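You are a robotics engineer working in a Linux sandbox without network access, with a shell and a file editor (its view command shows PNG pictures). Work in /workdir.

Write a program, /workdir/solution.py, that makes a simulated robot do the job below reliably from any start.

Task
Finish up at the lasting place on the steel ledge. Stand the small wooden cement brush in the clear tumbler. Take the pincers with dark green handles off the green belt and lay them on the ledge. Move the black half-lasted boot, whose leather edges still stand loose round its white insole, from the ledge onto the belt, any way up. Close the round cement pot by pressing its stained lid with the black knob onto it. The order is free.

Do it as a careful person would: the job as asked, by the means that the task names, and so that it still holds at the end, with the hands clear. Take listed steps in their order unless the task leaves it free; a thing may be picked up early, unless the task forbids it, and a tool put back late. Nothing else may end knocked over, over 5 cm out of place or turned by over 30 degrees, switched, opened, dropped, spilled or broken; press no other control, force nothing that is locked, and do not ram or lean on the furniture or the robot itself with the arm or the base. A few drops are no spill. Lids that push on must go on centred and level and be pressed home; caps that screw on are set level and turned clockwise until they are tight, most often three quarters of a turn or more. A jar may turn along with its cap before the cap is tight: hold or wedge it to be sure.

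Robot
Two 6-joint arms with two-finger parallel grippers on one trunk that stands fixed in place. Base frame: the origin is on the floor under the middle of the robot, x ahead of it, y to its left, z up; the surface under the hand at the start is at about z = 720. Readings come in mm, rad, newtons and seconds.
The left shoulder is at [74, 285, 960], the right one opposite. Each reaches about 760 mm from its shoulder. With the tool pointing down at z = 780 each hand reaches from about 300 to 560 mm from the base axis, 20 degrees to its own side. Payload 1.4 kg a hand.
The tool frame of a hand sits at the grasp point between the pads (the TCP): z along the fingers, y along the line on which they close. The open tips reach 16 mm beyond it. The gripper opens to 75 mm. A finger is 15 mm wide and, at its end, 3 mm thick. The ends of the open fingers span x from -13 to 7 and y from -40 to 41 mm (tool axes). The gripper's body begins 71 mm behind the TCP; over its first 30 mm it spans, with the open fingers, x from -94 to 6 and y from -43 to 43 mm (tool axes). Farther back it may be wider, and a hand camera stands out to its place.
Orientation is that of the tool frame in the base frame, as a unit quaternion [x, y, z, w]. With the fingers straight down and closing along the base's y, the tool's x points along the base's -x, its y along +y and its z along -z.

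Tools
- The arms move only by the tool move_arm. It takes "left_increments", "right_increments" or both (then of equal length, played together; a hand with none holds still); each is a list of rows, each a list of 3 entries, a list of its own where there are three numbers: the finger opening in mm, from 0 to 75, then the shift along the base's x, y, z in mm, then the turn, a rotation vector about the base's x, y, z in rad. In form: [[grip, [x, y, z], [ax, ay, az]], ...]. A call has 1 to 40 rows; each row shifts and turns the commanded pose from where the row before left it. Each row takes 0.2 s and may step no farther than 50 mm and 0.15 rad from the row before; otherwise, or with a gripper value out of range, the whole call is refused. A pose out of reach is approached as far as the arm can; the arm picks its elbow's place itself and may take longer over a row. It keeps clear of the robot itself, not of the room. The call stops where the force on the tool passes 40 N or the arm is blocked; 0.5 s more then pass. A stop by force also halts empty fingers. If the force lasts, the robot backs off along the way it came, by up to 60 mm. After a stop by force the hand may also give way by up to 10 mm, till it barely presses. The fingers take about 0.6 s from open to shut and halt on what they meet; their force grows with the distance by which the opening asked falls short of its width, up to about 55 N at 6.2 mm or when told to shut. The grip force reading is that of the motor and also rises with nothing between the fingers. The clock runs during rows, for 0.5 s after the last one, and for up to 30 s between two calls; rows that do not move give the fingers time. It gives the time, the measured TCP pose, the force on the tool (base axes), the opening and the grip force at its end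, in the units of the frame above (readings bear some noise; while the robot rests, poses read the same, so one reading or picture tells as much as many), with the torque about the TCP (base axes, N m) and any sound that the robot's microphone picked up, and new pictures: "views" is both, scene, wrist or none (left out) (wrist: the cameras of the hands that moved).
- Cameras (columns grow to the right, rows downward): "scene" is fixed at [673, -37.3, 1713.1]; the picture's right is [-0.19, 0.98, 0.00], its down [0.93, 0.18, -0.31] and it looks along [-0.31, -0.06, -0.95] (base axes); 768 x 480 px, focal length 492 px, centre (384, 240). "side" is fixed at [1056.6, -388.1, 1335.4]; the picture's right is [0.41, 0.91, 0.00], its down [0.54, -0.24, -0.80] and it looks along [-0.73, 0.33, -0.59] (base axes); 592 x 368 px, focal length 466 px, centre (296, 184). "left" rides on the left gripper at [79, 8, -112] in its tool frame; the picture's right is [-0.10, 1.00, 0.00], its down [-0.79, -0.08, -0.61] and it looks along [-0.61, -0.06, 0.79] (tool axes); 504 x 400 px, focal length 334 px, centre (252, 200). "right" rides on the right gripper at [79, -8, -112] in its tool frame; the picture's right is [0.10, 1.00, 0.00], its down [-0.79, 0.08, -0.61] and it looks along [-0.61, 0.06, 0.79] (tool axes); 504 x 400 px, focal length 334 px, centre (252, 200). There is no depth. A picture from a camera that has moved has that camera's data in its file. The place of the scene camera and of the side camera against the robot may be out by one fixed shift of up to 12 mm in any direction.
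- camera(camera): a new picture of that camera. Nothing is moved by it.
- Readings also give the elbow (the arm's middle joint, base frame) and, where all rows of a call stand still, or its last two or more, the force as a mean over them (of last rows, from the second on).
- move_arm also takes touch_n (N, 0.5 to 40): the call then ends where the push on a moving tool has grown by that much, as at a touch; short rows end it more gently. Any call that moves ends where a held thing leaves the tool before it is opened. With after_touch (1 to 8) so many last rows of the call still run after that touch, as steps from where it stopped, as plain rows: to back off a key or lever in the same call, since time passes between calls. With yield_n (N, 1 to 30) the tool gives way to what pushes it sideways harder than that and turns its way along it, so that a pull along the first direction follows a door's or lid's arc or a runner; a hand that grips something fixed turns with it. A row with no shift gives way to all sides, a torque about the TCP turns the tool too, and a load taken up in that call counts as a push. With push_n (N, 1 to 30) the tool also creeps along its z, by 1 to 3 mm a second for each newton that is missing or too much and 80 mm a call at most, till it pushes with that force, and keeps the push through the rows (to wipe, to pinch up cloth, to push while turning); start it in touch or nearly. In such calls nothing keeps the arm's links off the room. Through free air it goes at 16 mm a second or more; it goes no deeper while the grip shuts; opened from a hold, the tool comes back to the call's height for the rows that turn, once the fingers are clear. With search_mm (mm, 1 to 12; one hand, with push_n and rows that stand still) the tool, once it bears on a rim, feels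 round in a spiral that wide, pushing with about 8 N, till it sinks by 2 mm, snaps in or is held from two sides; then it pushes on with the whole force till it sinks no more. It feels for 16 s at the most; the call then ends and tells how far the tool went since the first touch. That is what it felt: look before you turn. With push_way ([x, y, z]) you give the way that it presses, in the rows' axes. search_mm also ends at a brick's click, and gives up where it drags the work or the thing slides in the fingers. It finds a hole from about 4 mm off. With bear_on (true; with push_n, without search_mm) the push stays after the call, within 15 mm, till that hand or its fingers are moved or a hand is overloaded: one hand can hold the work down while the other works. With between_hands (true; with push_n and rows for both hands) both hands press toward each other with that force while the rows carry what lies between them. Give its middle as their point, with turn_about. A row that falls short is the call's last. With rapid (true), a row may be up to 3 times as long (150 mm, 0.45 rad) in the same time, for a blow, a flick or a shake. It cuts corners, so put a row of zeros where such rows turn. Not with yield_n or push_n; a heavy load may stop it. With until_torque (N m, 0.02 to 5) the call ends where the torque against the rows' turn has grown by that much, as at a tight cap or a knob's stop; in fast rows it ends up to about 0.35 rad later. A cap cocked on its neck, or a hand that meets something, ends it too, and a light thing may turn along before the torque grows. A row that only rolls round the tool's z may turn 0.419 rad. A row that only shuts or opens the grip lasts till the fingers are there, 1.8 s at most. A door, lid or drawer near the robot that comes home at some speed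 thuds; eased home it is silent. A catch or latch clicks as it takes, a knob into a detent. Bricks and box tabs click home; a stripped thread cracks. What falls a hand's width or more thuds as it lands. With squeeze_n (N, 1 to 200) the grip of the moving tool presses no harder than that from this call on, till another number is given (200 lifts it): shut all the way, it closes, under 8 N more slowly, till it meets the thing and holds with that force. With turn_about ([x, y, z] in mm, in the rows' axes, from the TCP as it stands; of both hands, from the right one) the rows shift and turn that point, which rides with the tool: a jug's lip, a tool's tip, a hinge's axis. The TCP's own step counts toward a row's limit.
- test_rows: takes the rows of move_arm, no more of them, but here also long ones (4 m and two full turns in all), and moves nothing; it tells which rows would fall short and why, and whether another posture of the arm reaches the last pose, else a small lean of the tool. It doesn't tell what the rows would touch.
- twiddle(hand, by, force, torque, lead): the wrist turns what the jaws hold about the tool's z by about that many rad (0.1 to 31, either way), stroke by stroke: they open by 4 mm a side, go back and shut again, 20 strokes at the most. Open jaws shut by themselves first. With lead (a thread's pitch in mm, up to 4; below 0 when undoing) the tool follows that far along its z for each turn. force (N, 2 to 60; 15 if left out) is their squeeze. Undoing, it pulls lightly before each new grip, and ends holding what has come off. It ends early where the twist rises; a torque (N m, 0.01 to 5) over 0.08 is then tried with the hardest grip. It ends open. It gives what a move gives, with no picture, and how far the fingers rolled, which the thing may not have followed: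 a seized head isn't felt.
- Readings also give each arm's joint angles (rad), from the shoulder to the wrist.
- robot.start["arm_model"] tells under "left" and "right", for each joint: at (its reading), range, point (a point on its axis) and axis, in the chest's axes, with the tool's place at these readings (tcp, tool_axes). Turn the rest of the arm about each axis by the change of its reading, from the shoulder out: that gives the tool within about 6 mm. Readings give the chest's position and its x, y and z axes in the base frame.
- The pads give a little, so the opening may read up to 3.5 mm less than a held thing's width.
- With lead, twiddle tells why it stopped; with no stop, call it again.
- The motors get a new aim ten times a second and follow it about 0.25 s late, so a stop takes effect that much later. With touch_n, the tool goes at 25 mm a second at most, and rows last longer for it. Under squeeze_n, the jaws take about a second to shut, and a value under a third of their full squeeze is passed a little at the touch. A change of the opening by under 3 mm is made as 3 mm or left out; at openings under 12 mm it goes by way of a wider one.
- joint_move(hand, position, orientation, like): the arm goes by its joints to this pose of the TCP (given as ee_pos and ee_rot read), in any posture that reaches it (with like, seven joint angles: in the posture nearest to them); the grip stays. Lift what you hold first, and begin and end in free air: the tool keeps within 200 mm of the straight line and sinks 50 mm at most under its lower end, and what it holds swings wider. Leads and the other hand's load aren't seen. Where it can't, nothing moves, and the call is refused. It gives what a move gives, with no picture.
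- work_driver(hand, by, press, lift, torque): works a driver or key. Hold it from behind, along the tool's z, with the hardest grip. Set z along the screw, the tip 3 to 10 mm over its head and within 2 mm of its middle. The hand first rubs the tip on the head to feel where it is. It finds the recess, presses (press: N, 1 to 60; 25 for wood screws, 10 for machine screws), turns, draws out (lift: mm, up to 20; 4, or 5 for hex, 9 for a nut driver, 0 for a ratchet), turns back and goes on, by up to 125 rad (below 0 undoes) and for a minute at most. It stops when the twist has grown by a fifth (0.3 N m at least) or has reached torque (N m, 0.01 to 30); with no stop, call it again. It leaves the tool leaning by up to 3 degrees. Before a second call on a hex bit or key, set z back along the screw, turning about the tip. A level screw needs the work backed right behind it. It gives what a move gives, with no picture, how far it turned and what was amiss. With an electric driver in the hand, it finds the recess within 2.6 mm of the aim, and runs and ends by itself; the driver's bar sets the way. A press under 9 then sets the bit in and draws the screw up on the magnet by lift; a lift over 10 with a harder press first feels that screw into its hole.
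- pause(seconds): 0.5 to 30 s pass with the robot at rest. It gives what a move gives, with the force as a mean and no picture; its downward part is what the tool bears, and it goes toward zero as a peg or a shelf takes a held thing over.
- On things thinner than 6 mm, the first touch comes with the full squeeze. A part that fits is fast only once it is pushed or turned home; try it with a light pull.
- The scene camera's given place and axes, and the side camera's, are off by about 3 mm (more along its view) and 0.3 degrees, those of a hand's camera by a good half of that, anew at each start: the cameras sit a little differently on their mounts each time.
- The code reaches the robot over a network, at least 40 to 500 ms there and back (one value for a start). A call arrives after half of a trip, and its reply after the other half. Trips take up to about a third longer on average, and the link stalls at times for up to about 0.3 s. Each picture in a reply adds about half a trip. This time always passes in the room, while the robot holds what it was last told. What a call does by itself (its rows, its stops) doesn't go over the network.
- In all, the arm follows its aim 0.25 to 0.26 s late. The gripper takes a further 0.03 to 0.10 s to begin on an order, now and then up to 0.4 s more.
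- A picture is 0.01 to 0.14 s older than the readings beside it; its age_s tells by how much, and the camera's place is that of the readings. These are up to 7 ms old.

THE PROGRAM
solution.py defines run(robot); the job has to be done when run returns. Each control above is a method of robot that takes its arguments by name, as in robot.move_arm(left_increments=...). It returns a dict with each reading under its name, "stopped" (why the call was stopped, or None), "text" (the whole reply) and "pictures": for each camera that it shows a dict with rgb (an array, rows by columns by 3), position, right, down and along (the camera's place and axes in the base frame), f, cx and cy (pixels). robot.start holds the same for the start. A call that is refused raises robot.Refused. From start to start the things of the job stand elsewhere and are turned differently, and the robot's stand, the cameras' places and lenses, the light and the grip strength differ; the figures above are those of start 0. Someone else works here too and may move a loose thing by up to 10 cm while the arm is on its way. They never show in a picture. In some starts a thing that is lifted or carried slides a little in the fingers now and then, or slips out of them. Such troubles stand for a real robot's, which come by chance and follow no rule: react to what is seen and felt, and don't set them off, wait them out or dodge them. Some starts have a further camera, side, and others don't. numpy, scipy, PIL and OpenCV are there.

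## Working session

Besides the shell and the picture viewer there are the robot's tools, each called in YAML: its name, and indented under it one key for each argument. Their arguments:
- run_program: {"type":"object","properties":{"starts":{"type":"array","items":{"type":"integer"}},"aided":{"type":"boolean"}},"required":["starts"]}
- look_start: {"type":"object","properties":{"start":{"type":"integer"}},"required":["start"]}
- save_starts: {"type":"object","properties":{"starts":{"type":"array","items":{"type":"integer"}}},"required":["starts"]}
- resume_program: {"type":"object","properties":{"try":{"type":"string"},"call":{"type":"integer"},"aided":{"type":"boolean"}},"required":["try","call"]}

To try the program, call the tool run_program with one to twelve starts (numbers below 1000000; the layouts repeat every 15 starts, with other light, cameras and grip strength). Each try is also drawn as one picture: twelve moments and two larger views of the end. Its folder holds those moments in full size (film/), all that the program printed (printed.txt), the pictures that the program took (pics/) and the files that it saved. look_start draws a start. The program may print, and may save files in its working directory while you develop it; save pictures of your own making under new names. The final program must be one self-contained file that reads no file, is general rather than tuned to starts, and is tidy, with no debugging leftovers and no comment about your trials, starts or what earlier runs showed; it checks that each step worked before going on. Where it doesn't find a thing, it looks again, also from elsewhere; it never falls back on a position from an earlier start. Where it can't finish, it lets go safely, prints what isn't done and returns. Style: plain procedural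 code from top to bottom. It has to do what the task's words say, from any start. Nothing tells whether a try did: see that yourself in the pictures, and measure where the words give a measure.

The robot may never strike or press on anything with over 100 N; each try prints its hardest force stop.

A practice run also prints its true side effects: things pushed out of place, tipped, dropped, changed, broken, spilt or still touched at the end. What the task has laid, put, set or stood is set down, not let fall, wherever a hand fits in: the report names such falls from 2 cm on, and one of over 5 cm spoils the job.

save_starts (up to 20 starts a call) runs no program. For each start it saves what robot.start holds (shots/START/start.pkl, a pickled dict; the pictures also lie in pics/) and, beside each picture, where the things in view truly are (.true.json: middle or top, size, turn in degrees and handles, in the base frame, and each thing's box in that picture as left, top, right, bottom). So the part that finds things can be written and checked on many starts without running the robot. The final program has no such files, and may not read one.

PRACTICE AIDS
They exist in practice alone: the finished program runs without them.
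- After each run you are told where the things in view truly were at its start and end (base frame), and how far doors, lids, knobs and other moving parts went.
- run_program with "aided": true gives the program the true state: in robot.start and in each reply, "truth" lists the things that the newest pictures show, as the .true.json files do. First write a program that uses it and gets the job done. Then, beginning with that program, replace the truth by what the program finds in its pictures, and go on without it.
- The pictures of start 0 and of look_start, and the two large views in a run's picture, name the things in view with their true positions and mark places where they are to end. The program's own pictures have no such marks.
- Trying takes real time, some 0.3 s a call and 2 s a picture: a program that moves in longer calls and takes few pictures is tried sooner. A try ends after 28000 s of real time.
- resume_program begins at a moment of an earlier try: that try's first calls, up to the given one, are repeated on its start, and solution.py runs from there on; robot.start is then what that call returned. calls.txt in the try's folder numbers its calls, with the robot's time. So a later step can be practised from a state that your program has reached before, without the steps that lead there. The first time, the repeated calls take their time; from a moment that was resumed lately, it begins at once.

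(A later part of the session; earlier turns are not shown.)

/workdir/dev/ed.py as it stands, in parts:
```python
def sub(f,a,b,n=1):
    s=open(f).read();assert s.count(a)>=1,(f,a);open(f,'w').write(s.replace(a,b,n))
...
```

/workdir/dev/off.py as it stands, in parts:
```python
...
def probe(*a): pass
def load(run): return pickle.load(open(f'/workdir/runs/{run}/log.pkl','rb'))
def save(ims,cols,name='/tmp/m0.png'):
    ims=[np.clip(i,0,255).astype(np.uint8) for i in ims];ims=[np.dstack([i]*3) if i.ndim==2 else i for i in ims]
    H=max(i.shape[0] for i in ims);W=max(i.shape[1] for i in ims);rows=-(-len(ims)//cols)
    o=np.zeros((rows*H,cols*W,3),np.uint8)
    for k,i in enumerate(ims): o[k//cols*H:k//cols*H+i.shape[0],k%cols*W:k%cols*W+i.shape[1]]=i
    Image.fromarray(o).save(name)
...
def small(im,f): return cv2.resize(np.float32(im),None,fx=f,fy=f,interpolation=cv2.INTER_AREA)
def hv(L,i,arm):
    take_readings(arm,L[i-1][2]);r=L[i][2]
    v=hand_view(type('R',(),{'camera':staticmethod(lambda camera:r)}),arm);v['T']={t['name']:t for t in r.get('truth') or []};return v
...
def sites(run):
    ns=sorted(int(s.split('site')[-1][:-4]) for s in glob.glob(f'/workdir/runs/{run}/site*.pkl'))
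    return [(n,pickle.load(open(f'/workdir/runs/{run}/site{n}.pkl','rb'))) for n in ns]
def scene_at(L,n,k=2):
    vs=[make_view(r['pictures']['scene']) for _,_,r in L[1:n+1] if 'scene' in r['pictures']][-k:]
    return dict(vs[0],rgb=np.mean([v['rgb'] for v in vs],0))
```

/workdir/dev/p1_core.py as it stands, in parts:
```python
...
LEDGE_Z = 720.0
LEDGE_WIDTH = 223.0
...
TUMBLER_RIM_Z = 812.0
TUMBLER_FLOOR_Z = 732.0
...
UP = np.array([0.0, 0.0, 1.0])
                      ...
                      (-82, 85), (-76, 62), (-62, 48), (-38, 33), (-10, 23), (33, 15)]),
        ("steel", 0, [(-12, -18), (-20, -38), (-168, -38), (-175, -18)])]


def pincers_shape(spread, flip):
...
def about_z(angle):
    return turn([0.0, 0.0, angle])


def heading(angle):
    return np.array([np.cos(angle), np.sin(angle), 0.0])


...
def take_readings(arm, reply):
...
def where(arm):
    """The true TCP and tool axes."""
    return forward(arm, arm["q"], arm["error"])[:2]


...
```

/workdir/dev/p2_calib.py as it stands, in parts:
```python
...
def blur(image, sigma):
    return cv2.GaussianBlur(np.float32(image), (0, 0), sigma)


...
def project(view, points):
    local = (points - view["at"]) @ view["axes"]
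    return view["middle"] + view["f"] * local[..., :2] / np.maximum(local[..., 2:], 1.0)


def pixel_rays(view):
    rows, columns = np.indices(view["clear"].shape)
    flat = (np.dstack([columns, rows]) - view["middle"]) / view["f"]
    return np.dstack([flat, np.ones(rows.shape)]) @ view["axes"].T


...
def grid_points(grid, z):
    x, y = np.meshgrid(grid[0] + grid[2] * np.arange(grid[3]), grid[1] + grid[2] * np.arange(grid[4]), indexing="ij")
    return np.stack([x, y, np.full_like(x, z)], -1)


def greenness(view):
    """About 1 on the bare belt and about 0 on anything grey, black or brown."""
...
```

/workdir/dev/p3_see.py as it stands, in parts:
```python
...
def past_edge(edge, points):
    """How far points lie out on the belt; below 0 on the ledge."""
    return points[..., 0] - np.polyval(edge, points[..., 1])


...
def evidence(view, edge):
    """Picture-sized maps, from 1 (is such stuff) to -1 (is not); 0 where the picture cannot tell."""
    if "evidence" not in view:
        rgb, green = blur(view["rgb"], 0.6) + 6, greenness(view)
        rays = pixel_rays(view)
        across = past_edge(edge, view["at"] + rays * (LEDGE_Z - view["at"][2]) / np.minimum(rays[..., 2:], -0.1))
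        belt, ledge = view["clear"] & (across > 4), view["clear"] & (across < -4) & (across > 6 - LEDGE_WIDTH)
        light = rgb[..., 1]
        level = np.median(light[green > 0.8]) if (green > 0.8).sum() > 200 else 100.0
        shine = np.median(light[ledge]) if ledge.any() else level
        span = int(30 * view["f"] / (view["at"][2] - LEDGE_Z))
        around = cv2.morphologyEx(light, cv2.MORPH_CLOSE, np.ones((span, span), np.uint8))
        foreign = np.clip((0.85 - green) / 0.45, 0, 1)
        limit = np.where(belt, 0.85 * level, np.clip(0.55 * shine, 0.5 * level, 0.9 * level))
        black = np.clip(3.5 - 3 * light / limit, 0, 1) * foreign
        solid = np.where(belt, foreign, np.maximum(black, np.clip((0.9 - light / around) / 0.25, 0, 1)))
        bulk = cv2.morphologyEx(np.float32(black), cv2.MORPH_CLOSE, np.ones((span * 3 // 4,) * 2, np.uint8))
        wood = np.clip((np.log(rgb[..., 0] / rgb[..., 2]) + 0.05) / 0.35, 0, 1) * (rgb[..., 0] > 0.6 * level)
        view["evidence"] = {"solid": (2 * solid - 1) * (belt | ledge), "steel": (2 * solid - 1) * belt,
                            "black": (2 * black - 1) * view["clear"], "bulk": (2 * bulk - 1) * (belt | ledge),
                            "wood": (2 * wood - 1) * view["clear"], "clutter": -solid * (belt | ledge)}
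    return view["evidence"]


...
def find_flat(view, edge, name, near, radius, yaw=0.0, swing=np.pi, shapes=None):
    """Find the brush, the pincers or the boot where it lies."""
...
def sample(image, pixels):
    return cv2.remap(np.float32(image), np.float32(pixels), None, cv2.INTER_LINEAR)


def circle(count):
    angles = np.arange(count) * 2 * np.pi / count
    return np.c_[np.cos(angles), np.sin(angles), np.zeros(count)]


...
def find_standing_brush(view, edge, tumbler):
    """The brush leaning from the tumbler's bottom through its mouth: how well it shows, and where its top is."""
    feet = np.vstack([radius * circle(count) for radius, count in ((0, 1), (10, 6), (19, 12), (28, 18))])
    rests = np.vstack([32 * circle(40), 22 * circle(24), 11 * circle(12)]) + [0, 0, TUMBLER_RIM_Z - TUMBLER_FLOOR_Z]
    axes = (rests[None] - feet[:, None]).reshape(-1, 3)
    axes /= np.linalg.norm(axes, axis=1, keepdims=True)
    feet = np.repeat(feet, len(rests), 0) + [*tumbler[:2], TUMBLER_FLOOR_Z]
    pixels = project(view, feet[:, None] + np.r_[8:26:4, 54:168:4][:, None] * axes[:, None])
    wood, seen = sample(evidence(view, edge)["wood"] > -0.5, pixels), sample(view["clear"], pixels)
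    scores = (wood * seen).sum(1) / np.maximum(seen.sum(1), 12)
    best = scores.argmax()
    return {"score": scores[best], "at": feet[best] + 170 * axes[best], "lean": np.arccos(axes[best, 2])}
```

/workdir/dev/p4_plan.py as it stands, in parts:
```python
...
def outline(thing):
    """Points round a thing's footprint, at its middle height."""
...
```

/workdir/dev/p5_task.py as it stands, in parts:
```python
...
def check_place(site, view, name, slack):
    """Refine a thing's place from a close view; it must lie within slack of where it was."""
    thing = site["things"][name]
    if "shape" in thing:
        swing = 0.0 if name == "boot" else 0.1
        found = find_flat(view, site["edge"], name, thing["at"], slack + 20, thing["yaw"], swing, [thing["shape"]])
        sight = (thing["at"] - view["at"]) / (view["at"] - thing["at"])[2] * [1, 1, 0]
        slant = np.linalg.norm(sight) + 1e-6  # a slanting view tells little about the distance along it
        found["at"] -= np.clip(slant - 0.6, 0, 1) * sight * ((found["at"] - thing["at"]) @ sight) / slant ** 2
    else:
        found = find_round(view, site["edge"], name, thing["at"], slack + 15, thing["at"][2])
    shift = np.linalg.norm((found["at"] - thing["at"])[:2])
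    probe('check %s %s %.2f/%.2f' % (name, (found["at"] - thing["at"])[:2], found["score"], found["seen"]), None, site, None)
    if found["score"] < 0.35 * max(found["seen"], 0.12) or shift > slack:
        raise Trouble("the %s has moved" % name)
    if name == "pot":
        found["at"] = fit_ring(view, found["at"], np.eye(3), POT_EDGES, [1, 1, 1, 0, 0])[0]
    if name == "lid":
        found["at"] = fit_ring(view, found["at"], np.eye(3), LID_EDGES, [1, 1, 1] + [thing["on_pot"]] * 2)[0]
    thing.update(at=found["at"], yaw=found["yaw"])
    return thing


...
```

View /tmp/m0.png

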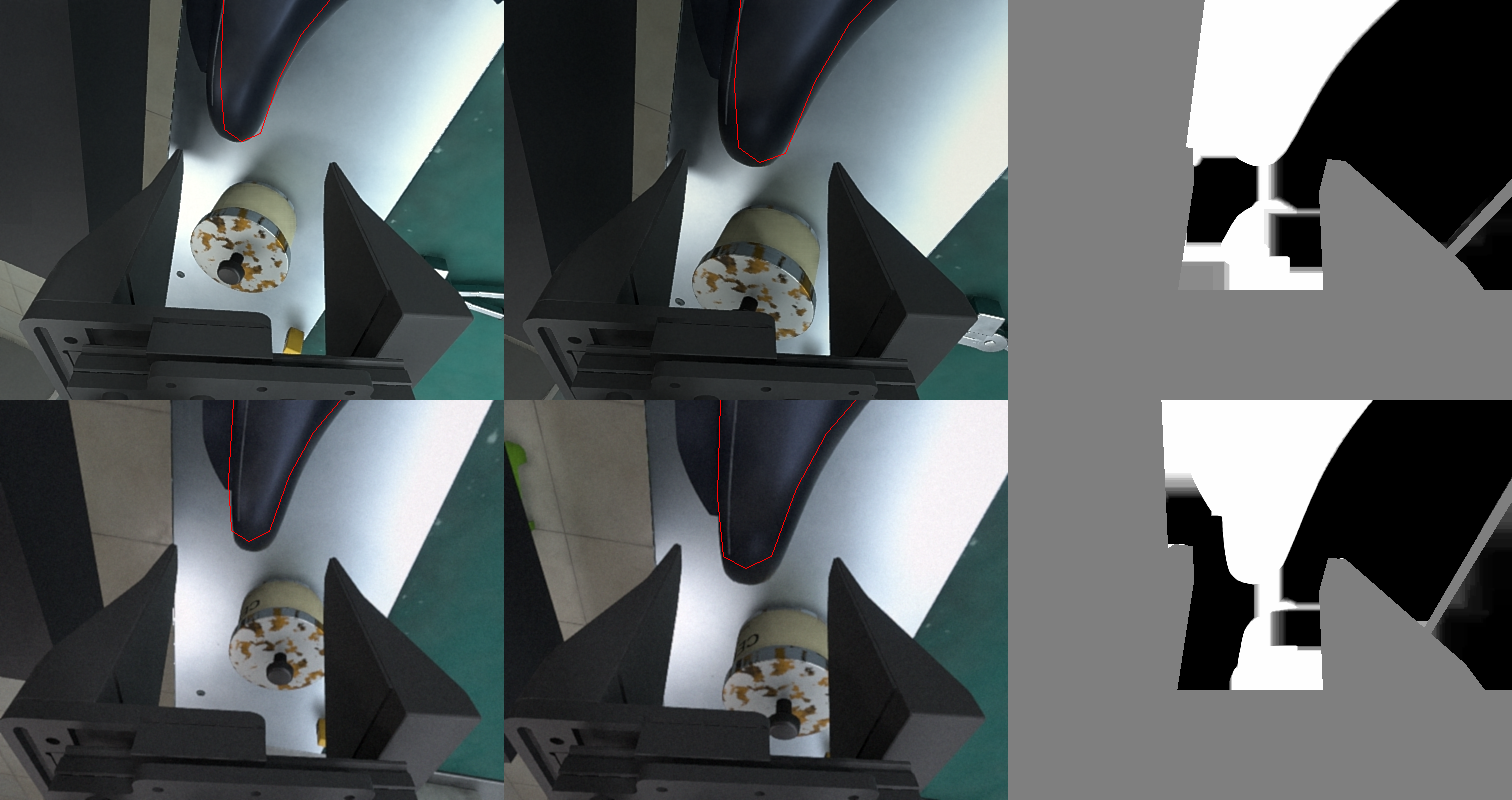

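```bash
cd /workdir/dev && cat > /tmp/a.py <<'E'
exec(open('/workdir/dev/off.py').read())
r='020_start101'
L=load(r);S=sites(r)
arm=S[0][1]['arm']
for i in list(range(134,150))+list(range(158,173)):
    n,k,rp=L[i]
    if 'time' in rp:
        take_readings(arm,rp);print(i,n,where(arm)[0],rp['right_width'],rp['right_contact_force'],rp['stopped'],np.degrees(arm['q']).round())
ims=[]
for n,s in S[2:5]:
    sc=scene_at(L,n);im=np.ascontiguousarray(sc['rgb']);b=s['things']['boot'];print(b['at'],b['yaw'],past_edge(s['edge'],outline(b)).min())
    cv2.polylines(im,[np.int32(project(sc,outline(b)))],True,(255,0,0),1);ims.append(im[100:400,130:500])
save([small(i,1.3) for i in ims],3)
E
python /tmp/a.py; cat ../runs/020_start101/printed.txt
```

```text
135 move_arm [ 271.6 -326.5  767.1] 65.5 [0.3, 1.0, 0.9] None [-18.  18. 142.  25.  93.  69.]
136 move_arm [ 268.3 -325.2  765.9] 65.5 [0.1, 0.0, 1.2] None [-18.  18. 142.  25.  93.  69.]
137 move_arm [ 266.4 -326.7  755.1] 65.5 [2.3, 0.0, -0.1] None [-19.  20. 143.  22.  93.  68.]
138 move_arm [ 268.1 -327.9  753.6] 33.0 [1.6, -0.7, 1.1] None [-19.  20. 143.  21.  93.  68.]
139 move_arm [ 269.1 -329.8  762.1] 33.0 [-0.4, -1.0, -5.3] None [-19.  18. 143.  23.  93.  68.]
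140 move_arm [ 269.3 -328.2  768.1] 33.0 [-3.4, 0.2, -4.3] None [-18.  16. 143.  24.  93.  68.]
141 move_arm [ 491.9 -408.9  771.6] 31.5 [-12.9, 5.3, 0.1] None [-19.  64.  54.  68.  92.  64.]
142 move_arm [ 493.2 -412.3  767. ] 31.2 [-7.3, 2.5, 1.9] None [-20.  65.  54.  68.  92.  65.]
143 move_arm [ 500.2 -416.4  761.8] 31.5 [1.3, -2.2, 2.6] None [-20.  65.  54.  65.  93.  66.]
144 move_arm [ 504.5 -417.2  758.8] 31.5 [-3.6, -0.6, 2.4] None [-19.  65.  54.  64.  93.  67.]
145 move_arm [ 506.8 -419.5  751.1] 31.2 [-1.7, -1.7, 4.9] None [-20.  66.  54.  63.  93.  67.]
146 move_arm [ 523.4 -429.4  743.1] 55.5 [-7.7, 2.3, 2.1] None [-20.  66.  55.  58.  95.  73.]
147 move_arm [ 521.6 -428.1  814.1] 55.2 [-9.6, 2.4, -1.5] None [-20.  64.  43.  73.  95.  73.]
148 move_arm [ 199.8 -562.6  979. ] 55.2 [3.1, -3.8, 1.0] None [-66.  13.  89.  72.  89. -10.]
159 move_arm [ 500.7 -413.3  763.9] 66.2 [-2.4, 1.6, 1.5] None [-17.  48.  84.  35.  96.  48.]
160 move_arm [ 501.1 -413.9  762.7] 66.2 [-5.1, 0.9, 0.9] None [-17.  48.  84.  35.  96.  48.]
161 move_arm [ 503.7 -418.1  750.9] 66.2 [-3.7, 1.0, 1.1] None [-18.  50.  84.  33.  95.  48.]
162 move_arm [ 504.9 -418.2  750.8] 66.2 [-1.1, 0.2, 0.9] None [-18.  50.  84.  33.  95.  48.]
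163 move_arm [ 502.1 -416.9  749. ] 66.2 [-1.5, 0.0, 0.9] None [-17.  50.  85.  33.  95.  47.]
164 move_arm [ 500.1 -418.3  748.6] 34.0 [-0.1, 0.1, 0.6] None [-18.  50.  85.  33.  96.  47.]
165 move_arm [ 498.4 -419.1  750.7] 34.0 [3.4, -1.1, -5.0] None [-18.  50.  85.  34.  96.  48.]
166 move_arm [ 497.6 -419.   758. ] 34.0 [8.5, -1.2, -5.7] None [-18.  49.  85.  35.  96.  48.]
167 move_arm [ 498.3 -417.5  761.1] 34.0 [2.6, -0.9, -5.5] None [-17.  49.  84.  36.  96.  48.]
168 move_arm [ 499.8 -418.3  759.6] 33.8 [4.1, 0.0, -1.4] None [-18.  49.  84.  35.  96.  47.]
169 move_arm [ 499.9 -417.5  759.4] 65.8 [-3.0, 0.6, -0.4] None [-18.  49.  84.  35.  96.  47.]
170 move_arm [ 490.7 -400.5  875.7] 65.8 [-3.5, 1.7, -4.1] None [-16.  38.  76.  56.  96.  49.]
171 move_arm [ 201.2 -563.5  978.1] 65.8 [2.4, -5.2, 1.8] None [-65.  13.  89.  71.  89. -10.]
[ 273. -311.  760.] -1.5557963267948967 -192.54901886934869
[ 497.1 -405.   756. ] -1.1861971910784503 -25.58401437637383
[ 495.9 -406.7  756. ] -1.1561971910784503 -30.88864263722604
Trouble in moving the boot onto the belt: a pose is out of reach
Trouble in moving the boot onto the belt: a pose is out of reach
All done.
```

View /tmp/m0.png

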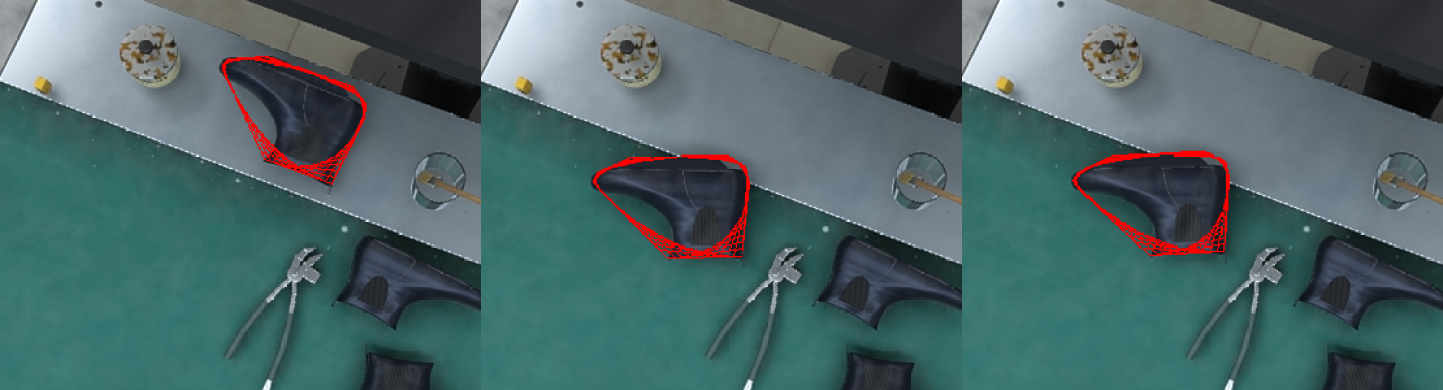

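```bash
cd /workdir/dev && ls ../runs | tr '\n' ' '; cat > /tmp/a.py <<'E'
exec(open('/workdir/dev/off.py').read())
def fsb(view, edge, tumbler):
    feet = np.vstack([radius * circle(count) for radius, count in ((0, 1), (10, 6), (19, 12), (28, 18))])
    rests = np.vstack([32 * circle(40), 22 * circle(24), 11 * circle(12)]) + [0, 0, TUMBLER_RIM_Z - TUMBLER_FLOOR_Z]
    axes = (rests[None] - feet[:, None]).reshape(-1, 3)
    axes /= np.linalg.norm(axes, axis=1, keepdims=True)
    feet = np.repeat(feet, len(rests), 0) + [*tumbler[:2], TUMBLER_FLOOR_Z]
    pixels = project(view, feet[:, None] + np.r_[8:26:4, 54:168:4][:, None] * axes[:, None])
    rgb=blur(view['rgb'],0.6)+6
    warm=np.float32(np.log(rgb[...,0]/rgb[...,2]))
    span=int(26*view['f']/(view['at'][2]-TUMBLER_RIM_Z))|1
    ridge=cv2.morphologyEx(warm,cv2.MORPH_TOPHAT,np.ones((span,span),np.uint8))
    wood=np.clip(ridge/0.15-0.5,0,1)*(evidence(view, edge)["wood"] > -0.5)
    wood, seen = sample(wood, pixels), sample(view["clear"], pixels)
    scores = (wood * seen).sum(1) / np.maximum(seen.sum(1), 12)
    best = scores.argmax()
    return scores[best]
for r in sorted(os.listdir('/workdir/runs')):
    if not glob.glob(f'/workdir/runs/{r}/site*.pkl') or int(r[:3])<16: continue
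    L=load(r);S=sites(r);o=[]
    for n,s in (S[0],S[-1]):
        if 'tumbler' not in s['things']: continue
        sc=scene_at(L,n);t=s['things']['tumbler']['at'];e=s['edge']
        f=find_flat(sc,e,'brush',np.array([np.polyval(e,-150)+90,-150,0]),440)
        o.append('old %.2f new %.2f flat %.2f'%(find_standing_brush(sc,e,t)['score'],fsb(sc,e,t),f['score']))
    print(r,' | '.join(o))
E
python /tmp/a.py
```

```text
002_start0 003_start0 003_start1 003_start2 003_start3 004_start3 004_start5 005_start0 006_start0 007_start0 008_start0 009_start0 010_start12 010_start13 010_start17 010_start6 010_start7 010_start9 011_start0 012_start0 013_start0 014_start0 014_start1 014_start2 014_start3 015_start3 016_start0 016_start22 016_start3 017_start9 018_start25 018_start3 018_start4 018_start9 019_start25 019_start3 019_start9 020_start101 020_start102 020_start103 020_start115 020_start117 018_start25 old 0.00 new 0.00 flat 0.48 | old 0.02 new 0.02 flat 0.60
018_start3 old 0.54 new 0.18 flat 0.60 | old 0.55 new 0.23 flat 0.57
018_start4 old 0.00 new 0.00 flat 0.09 | old 0.00 new 0.00 flat 0.20
018_start9 old 0.12 new 0.00 flat 0.60 | old 0.17 new 0.00 flat 0.65
019_start25 old 0.00 new 0.00 flat 0.48 | old 0.00 new 0.00 flat 0.60
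019_start3 old 0.54 new 0.18 flat 0.60 | old 0.54 new 0.17 flat 0.70
019_start9 old 0.12 new 0.00 flat 0.60 | old 0.15 new 0.00 flat 0.68
020_start101 old 0.00 new 0.00 flat 0.59 | old 1.00 new 1.00 flat 0.00
020_start102 old 0.72 new 0.16 flat 0.65 | old 0.71 new 0.15 flat 0.64
020_start103 old 0.47 new 0.00 flat 0.50 | old 1.00 new 1.00 flat 0.01
020_start115 old 0.00 new 0.00 flat 0.51 | old 1.00 new 1.00 flat 0.00
020_start117 old 0.00 new 0.00 flat 0.46 | old 0.99 new 0.99 flat -0.29
```

```bash
cd /workdir/dev && cat > /tmp/a.py <<'E'
exec(open('/workdir/dev/off.py').read())
r='018_start4'
L=load(r);S=sites(r);ims=[]
for n,s in (S[0],S[-1]):
    sc=scene_at(L,n);e=s['edge'];print({k:(t['at'].round(),round(float(t['score']),2)) for k,t in s['things'].items()})
    c=np.int32(project(sc,s['things']['brush']['at']));sl=(slice(max(c[1]-70,0),c[1]+70),slice(max(c[0]-90,0),c[0]+90))
    ims+=[small(sc['rgb'][sl],3),small((evidence(sc,e)['wood'][sl]+1)*127,3)]
save(ims,2)
E
python /tmp/a.py
```

```text
{'lid': (array([ 560., -450.,  729.]), 0.86), 'pot': (array([ 386., -524.,  782.]), 0.71), 'tumbler': (array([386.,  48., 812.]), 0.87), 'pincers': (array([ 616., -218.,  726.]), 0.54), 'boot': (array([ 314., -310.,  760.]), 0.84), 'brush': (array([ 503., -360.,  720.]), 0.24)}
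{'lid': (array([ 398., -524.,  790.]), 0.51), 'pot': (array([ 398., -524.,  782.]), 0.51), 'tumbler': (array([386.,  48., 812.]), 0.87), 'pincers': (array([ 616., -218.,  726.]), 0.54), 'boot': (array([ 314., -310.,  760.]), 0.84), 'brush': (array([ 502., -360.,  720.]), 0.58)}
```

View /tmp/m0.png

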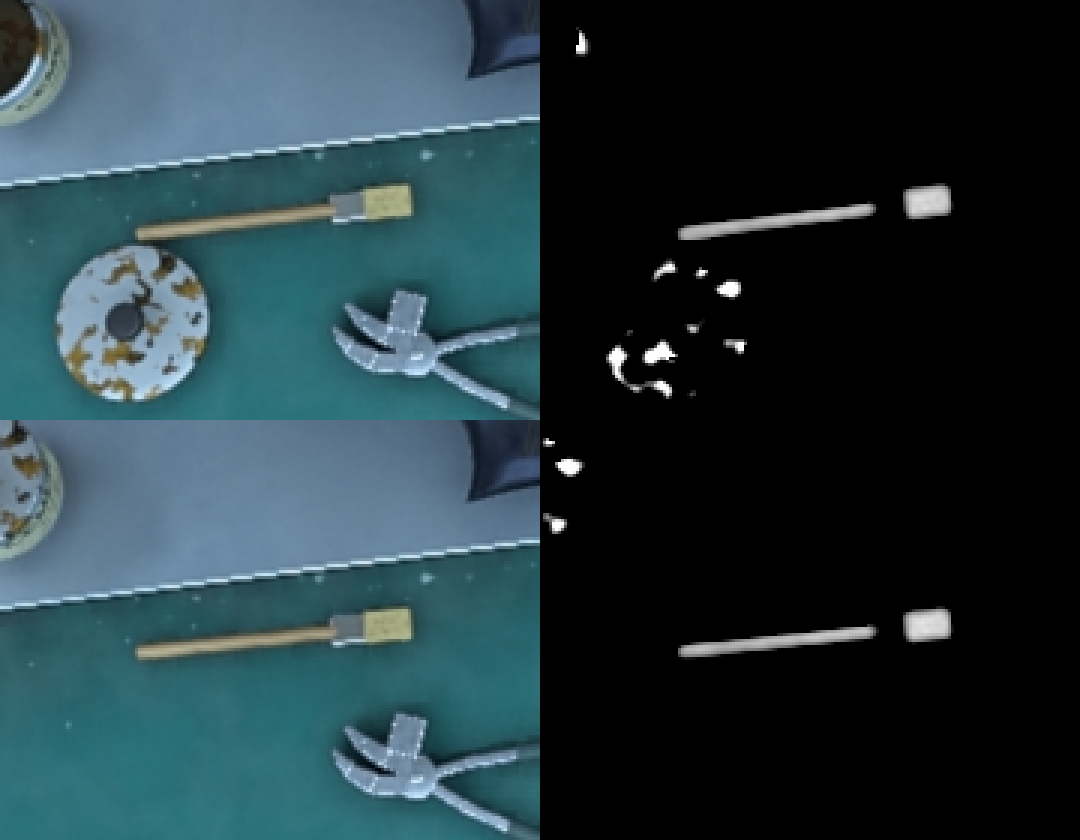

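```bash
cd /workdir/dev && cat t_scene.py | head -30; cat > /tmp/a.py <<'E'
exec(open('/workdir/dev/off.py').read())
rows=[]
def stats(sc,e,b,tag):
    rgb=blur(sc['rgb'],0.6)+6;warm=np.log(rgb[...,0]/rgb[...,2]);g=greenness(sc)
    rays=pixel_rays(sc);ac=past_edge(e,sc['at']+rays*(LEDGE_Z-sc['at'][2])/np.minimum(rays[...,2:],-0.1))
    led=(ac<-4)&(ac>6-LEDGE_WIDTH)&sc['clear']
    px=project(sc,b['at']+np.linspace(-70,25,20)[:,None]*heading(b['yaw']))
    w=np.median(sample(warm,[px]));be=np.median(warm[g>0.8]);le=np.median(warm[led])
    print(tag,'belt %.2f ledge %.2f brush %.2f  b-belt %.2f b-ledge %.2f'%(be,le,w,w-be,w-le))
for r in sorted(os.listdir('/workdir/runs')):
    if not glob.glob(f'/workdir/runs/{r}/site*.pkl') or int(r[:3]) not in (18,20): continue
    L=load(r);n,s=sites(r)[0];sc=scene_at(L,n);e=s['edge']
    b=find_flat(sc,e,'brush',np.array([np.polyval(e,-150)+90,-150,0]),440)
    stats(sc,e,b,r)
    for line_ in open(f'/workdir/runs/{r}/notes.txt'):
        if 'check brush' in line_:
            i=int(line_.split()[0]);v=hv(L,i,s['arm']);bb=find_flat(v,e,'brush',b['at'],90,b['yaw'],0.3);stats(v,e,bb,'    hand');break
E
python /tmp/a.py
```

```text
exec(open('/workdir/dev/off.py').read())
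D=data();ims=[]
for run,d in D.items():
    v=d['scene'];e=find_ledge_edge(v);T=d['T'];t0=time.time();mid=np.array([500.,-150,720]);o=''
    F={}
    F['lid']=find_round(v,e,'lid',mid,520,730)
    off=F['lid']['at'][:2]-T['cement pot lid']['centre'][:2]
    onl=lambda P:(past_edge(e,P)<-20)&(past_edge(e,P)>20-LEDGE_WIDTH)
    F['pot']=find_round(v,e,'pot',mid,520,782,onl)
    F['tumbler']=find_round(v,e,'tumbler',mid,520,812,lambda P:onl(P)&(np.linalg.norm((P-F['pot']['at'])[...,:2],axis=-1)>60))
    for n in('brush','pincers'): F[n]=find_flat(v,e,n,mid,400)
    F['boot']=find_flat(v,e,'boot',np.array([300.,-250,0]),140)
    for n,tn in(('lid','cement pot lid'),('pot','cement pot'),('tumbler','tumbler'),('brush','cement brush'),('pincers','lasting pincers'),('boot','half-lasted boot')):
        f=F[n];t=T[tn];dd=f['at'][:2]-off-t['centre'][:2]
        if n=='pincers': dd=(about_z(-np.radians(t['yaw']))[:2,:2]@dd)
        o+=f" | {f['score']:.2f} {dd[0]:.0f},{dd[1]:.0f}"+(f" {np.degrees(wrap(f['yaw']-np.radians(t['yaw']))):.0f}" if 'shape' in f else '')
    print(run[-7:],f"{e[0]:.3f} {e[1]-off[0]-T['cement pot lid']['centre'][0]+510:.0f}",o,f'{time.time()-t0:.1f}s')
018_start25 belt -0.73 ledge -0.25 brush 0.30  b-belt 1.03 b-ledge 0.55
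018_start3 belt -0.61 ledge -0.15 brush 0.41  b-belt 1.02 b-ledge 0.56
018_start4 belt -0.86 ledge -0.36 brush 0.20  b-belt 1.06 b-ledge 0.56
018_start9 belt -0.70 ledge -0.20 brush 0.36  b-belt 1.06 b-ledge 0.56
020_start101 belt -0.62 ledge -0.15 brush 0.39  b-belt 1.01 b-ledge 0.54
    hand belt -0.58 ledge -0.14 brush 0.46  b-belt 1.04 b-ledge 0.60
020_start102 belt -0.52 ledge -0.02 brush 0.27  b-belt 0.79 b-ledge 0.30
020_start103 belt -0.60 ledge -0.13 brush 0.35  b-belt 0.95 b-ledge 0.48
    hand belt -0.58 ledge -0.14 brush 0.46  b-belt 1.04 b-ledge 0.60
020_start115 belt -0.64 ledge -0.20 brush 0.38  b-belt 1.01 b-ledge 0.57
    hand belt -0.61 ledge -0.17 brush 0.42  b-belt 1.03 b-ledge 0.59
020_start117 belt -0.66 ledge -0.21 brush 0.32  b-belt 0.98 b-ledge 0.53
    hand belt -0.64 ledge -0.19 brush 0.44  b-belt 1.08 b-ledge 0.63
```

```bash
cd /workdir/dev && cat ed.py && cat > /tmp/e.py <<'E'
exec(open('/workdir/dev/ed.py').read())
sub('p3_see.py','''        light = rgb[..., 1]
        level = np.median(light[green > 0.8]) if (green > 0.8).sum() > 200 else 100.0
''','''        light, warmth, bare = rgb[..., 1], np.log(rgb[..., 0] / rgb[..., 2]), green > 0.8
        level, cast = (np.median(light[bare]), np.median(warmth[bare]) + 0.62) if bare.sum() > 200 else (100.0, 0.0)
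''')
sub('p3_see.py','''        wood = np.clip((np.log(rgb[..., 0] / rgb[..., 2]) + 0.05) / 0.35, 0, 1) * (rgb[..., 0] > 0.6 * level)
''','''        wood = np.clip((warmth - cast + 0.05) / 0.35, 0, 1) * (rgb[..., 0] > 0.6 * level)
        streak = np.clip(cv2.morphologyEx(warmth, cv2.MORPH_TOPHAT, np.ones((span, span), np.uint8)) / 0.15 - 0.5, 0, 1)
''')
sub('p3_see.py','''"wood": (2 * wood - 1) * view["clear"], "clutter": -solid * (belt | ledge)}''','''"wood": (2 * wood - 1) * view["clear"], "clutter": -solid * (belt | ledge),
                            "stick": streak * (wood > 0.25)}''')
sub('p3_see.py','sample(evidence(view, edge)["wood"] > -0.5, pixels)','sample(evidence(view, edge)["stick"], pixels)')
sub('p1_core.py','''        ("steel", 0, [(-12, -18), (-20, -38), (-168, -38), (-175, -18)])]
''','''        ("steel", 0, [(-12, -18), (-20, -38), (-168, -38), (-175, -18)])]
TOE = [("black", 0, [(48, 0), (41, -15), (0, -21), (-30, -21), (-30, 31), (-10, 24), (36, 16)])]
''')
sub('p5_task.py','''        swing = 0.0 if name == "boot" else 0.1
        found = find_flat(view, site["edge"], name, thing["at"], slack + 20, thing["yaw"], swing, [thing["shape"]])
''','''        swing, shape = (0.0, TOE) if name == "boot" else (0.1, thing["shape"])
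        found = find_flat(view, site["edge"], name, thing["at"], slack + 20, thing["yaw"], swing, [shape])
''')
E
python /tmp/e.py; cat > /tmp/a.py <<'E'
exec(open('/workdir/dev/off.py').read())
import copy
def probe(t,*a): print('   ',t)
ims=[]
for r in sorted(os.listdir('/workdir/runs')):
    if not glob.glob(f'/workdir/runs/{r}/site*.pkl') or int(r[:3]) not in (16,17,18,20): continue
    L=load(r);S=sites(r);o=[]
    for n,s in (S[0],S[-1]):
        sc=scene_at(L,n);t=s['things']['tumbler']['at'];e=s['edge']
        f=find_flat(sc,e,'brush',np.array([np.polyval(e,-150)+90,-150,0]),440)
        o.append('st %.2f flat %.2f'%(find_standing_brush(sc,e,t)['score'],f['score']))
    print(r,o)
    for line_ in open(f'/workdir/runs/{r}/notes.txt'):
        if 'check boot' in line_:
            i=int(line_.split()[0]);s=copy.deepcopy([s for n,s in S if n<i][-1]);v=hv(L,i,s['arm'])
            try: check_place(s,v,'boot',28)
            except Trouble as t: print(t)
            b=s['things']['boot'];im=np.ascontiguousarray(v['rgb'].copy())
            pts=b['at']+np.c_[np.array(TOE[0][2]),np.zeros(7)]@about_z(b['yaw']).T
            cv2.polylines(im,[np.int32(project(v,pts))],True,(255,0,0),1);ims.append(im[:220,120:380])
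save(ims,6)
E
python /tmp/a.py
```

```text
def sub(f,a,b,n=1):
    s=open(f).read();assert s.count(a)>=1,(f,a);open(f,'w').write(s.replace(a,b,n))
def between(f,a,b,new):
    s=open(f).read();i=s.index(a);j=s.index(b,i) if b else len(s);open(f,'w').write(s[:i]+new+s[j:])
018_start25 ['st 0.12 flat 0.64', 'st 0.12 flat 0.76']
018_start3 ['st 0.27 flat 0.59', 'st 0.30 flat 0.56']
018_start4 ['st 0.00 flat 0.70', 'st 0.00 flat 0.80']
018_start9 ['st 0.00 flat 0.68', 'st 0.00 flat 0.73']
020_start101 ['st 0.00 flat 0.59', 'st 1.00 flat 0.00']
    check boot [-7. -3.] 0.79/1.00
    check boot [-6. -7.] 0.79/1.00
    check boot [2. 0.] 0.76/1.00
    check boot [ 5. -5.] 0.79/1.00
    check boot [2. 0.] 0.78/1.00
    check boot [ 5.  -5.9] 0.79/1.00
    check boot [ 2. -1.] 0.73/1.00
    check boot [ 4.8 -4.7] 0.79/1.00
020_start102 ['st 0.00 flat 0.56', 'st 0.00 flat 0.67']
020_start103 ['st 0.00 flat 0.48', 'st 1.00 flat 0.00']
    check boot [ 3. -3.] 0.79/1.00
    check boot [ 2. -7.] 0.80/1.00
020_start115 ['st 0.00 flat 0.53', 'st 1.00 flat 0.00']
    check boot [-30.  14.] 0.74/1.00
the boot has moved
    check boot [-30.   5.] 0.71/0.99
the boot has moved
    check boot [-33.  12.] 0.74/1.00
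the boot has moved
    check boot [-2. 10.] 0.72/1.00
    check boot [-34.  13.] 0.74/1.00
the boot has moved
    check boot [-1.  9.] 0.72/1.00
020_start117 ['st 0.00 flat 0.51', 'st 1.00 flat -0.13']
```

View /tmp/m0.png

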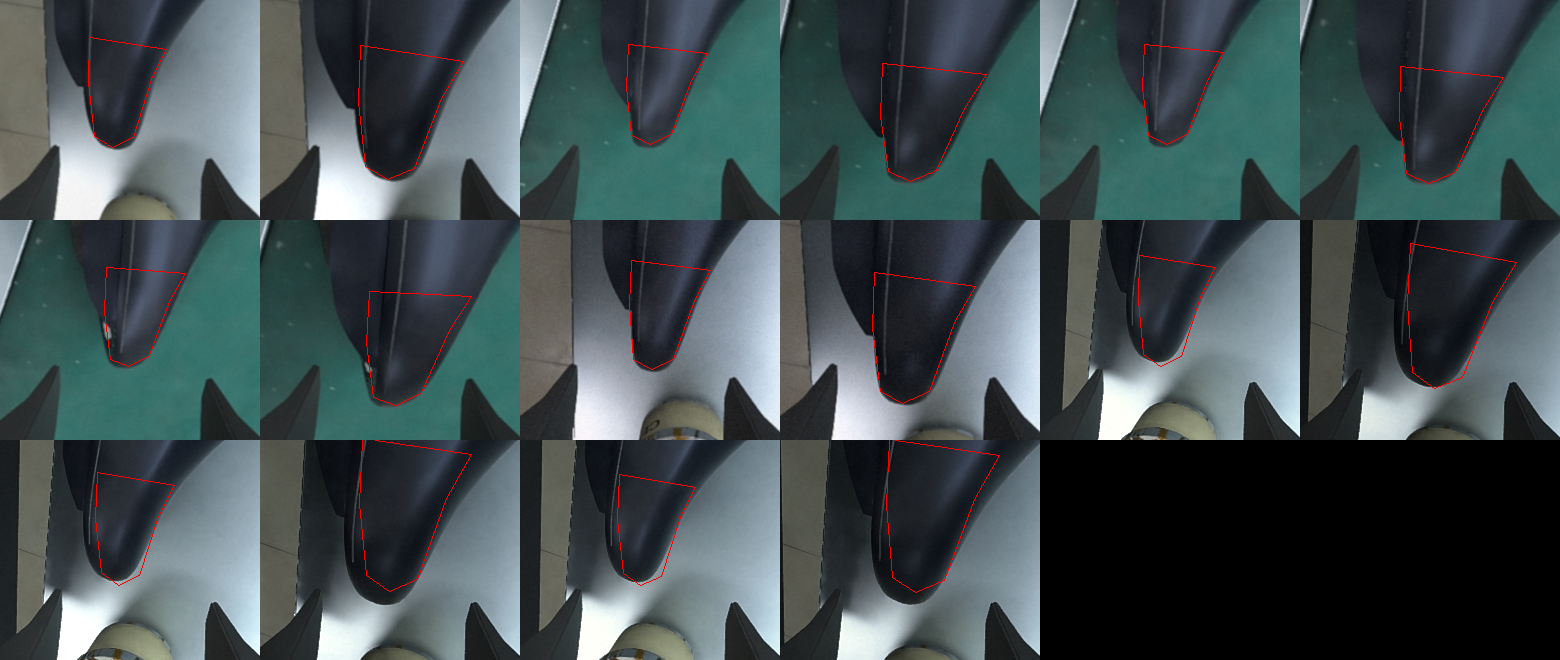

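```bash
cd /workdir/dev && cat > /tmp/e.py <<'E'
exec(open('/workdir/dev/ed.py').read())
sub('p1_core.py','''TOE = [("black", 0, [(48, 0), (41, -15), (0, -21), (-30, -21), (-30, 31), (-10, 24), (36, 16)])]
''','''TOE = [(5, -22), (28, -19), (42, -13), (48, -1), (45, 9), (36, 16), (12, 21), (-10, 26), (-34, 34)]
''')
sub('p3_see.py','''def circle(count):''','''def find_toe(view, boot, radius):
    """Find the boot from close by: its toe is dark within a sharp outline, which no shadow is."""
    steps = np.linspace(0, len(TOE) - 1, 33)
    rim = np.array([np.interp(steps, range(len(TOE)), values) for values in (*np.transpose(TOE), [0] * len(TOE))]).T
    outward = np.cross(np.gradient(rim, axis=0), UP)
    outward /= np.linalg.norm(outward, axis=1, keepdims=True)
    places = boot["at"] + grid_points((-radius, -radius, 1.0, 2 * radius + 1, 2 * radius + 1), 0).reshape(-1, 3)
    light = np.log(blur(view["rgb"][..., 1], 0.8) + 15)
    inner, outer = (sample(light, project(view, places[:, None] + (rim + side * outward) @ about_z(boot["yaw"]).T))
                    for side in (-3, 3))
    scores = np.tanh((outer - inner) / 0.6).mean(1)
    return {"score": scores.max(), "seen": 1.0, "at": places[scores.argmax()], "yaw": boot["yaw"]}


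def circle(count):''')
sub('p5_task.py','''    if "shape" in thing:
        swing, shape = (0.0, TOE) if name == "boot" else (0.1, thing["shape"])
        found = find_flat(view, site["edge"], name, thing["at"], slack + 20, thing["yaw"], swing, [shape])
''','''    if name == "boot":
        found = find_toe(view, thing, slack + 10)
    elif "shape" in thing:
        found = find_flat(view, site["edge"], name, thing["at"], slack + 20, thing["yaw"], 0.1, [thing["shape"]])
''')
E
python /tmp/e.py; cat > /tmp/a.py <<'E'
exec(open('/workdir/dev/off.py').read())
import copy
def probe(t,*a): print('   ',t)
ims=[]
for r in sorted(os.listdir('/workdir/runs')):
    if not glob.glob(f'/workdir/runs/{r}/site*.pkl') or int(r[:3]) not in (20,): continue
    L=load(r);S=sites(r);o=[]
    for line_ in open(f'/workdir/runs/{r}/notes.txt'):
        if 'check boot' in line_:
            i=int(line_.split()[0]);s=copy.deepcopy([s for n,s in S if n<i][-1]);v=hv(L,i,s['arm'])
            try: check_place(s,v,'boot',28)
            except Trouble as t: print(t)
            b=s['things']['boot'];im=np.ascontiguousarray(v['rgb'].copy())
            pts=b['at']+np.c_[np.array(TOE),np.zeros(len(TOE))]@about_z(b['yaw']).T
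            cv2.polylines(im,[np.int32(project(v,pts))],False,(255,0,0),1);ims.append(im[:220,120:380])
            b2=dict(b,at=b['at']+[45,45,0]);print('        wrong place',find_toe(v,b2,30)['score'].round(2),find_toe(v,dict(b,at=b['at']+[0,60,0]),38)['score'].round(2),find_toe(v,dict(b,at=b['at']+[0,-60,0]),38)['score'].round(2))
save(ims,6)
E
python /tmp/a.py | paste - - 
```

```text
    check boot [-9. -5.] 0.90/1.00	        wrong place 0.28 0.4 0.28
    check boot [-7. -8.] 0.95/1.00	        wrong place 0.25 0.44 0.34
    check boot [ 3. -3.] 0.70/1.00	        wrong place 0.09 0.38 0.23
    check boot [ 5. -6.] 0.77/1.00	        wrong place 0.2 0.45 0.25
    check boot [ 2. -2.] 0.71/1.00	        wrong place 0.07 0.36 0.23
    check boot [ 5. -7.] 0.75/1.00	        wrong place 0.22 0.48 0.28
    check boot [ 2. -3.] 0.63/1.00	        wrong place 0.09 0.35 0.2
    check boot [ 5. -6.] 0.69/1.00	        wrong place 0.22 0.4 0.24
    check boot [ 3. -3.] 0.92/1.00	        wrong place 0.22 0.46 0.4
    check boot [ 2. -7.] 0.96/1.00	        wrong place 0.25 0.53 0.39
    check boot [-7.  0.] 0.73/1.00	        wrong place 0.24 0.38 0.33
    check boot [-6. -3.] 0.81/1.00	        wrong place 0.24 0.39 0.35
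    check boot [-7. -1.] 0.74/1.00	        wrong place 0.24 0.38 0.33
    check boot [-7. -4.] 0.79/1.00	        wrong place 0.24 0.4 0.34
    check boot [-9. -1.] 0.74/1.00	        wrong place 0.26 0.38 0.33
    check boot [-6. -3.] 0.82/1.00	        wrong place 0.24 0.4 0.34
```

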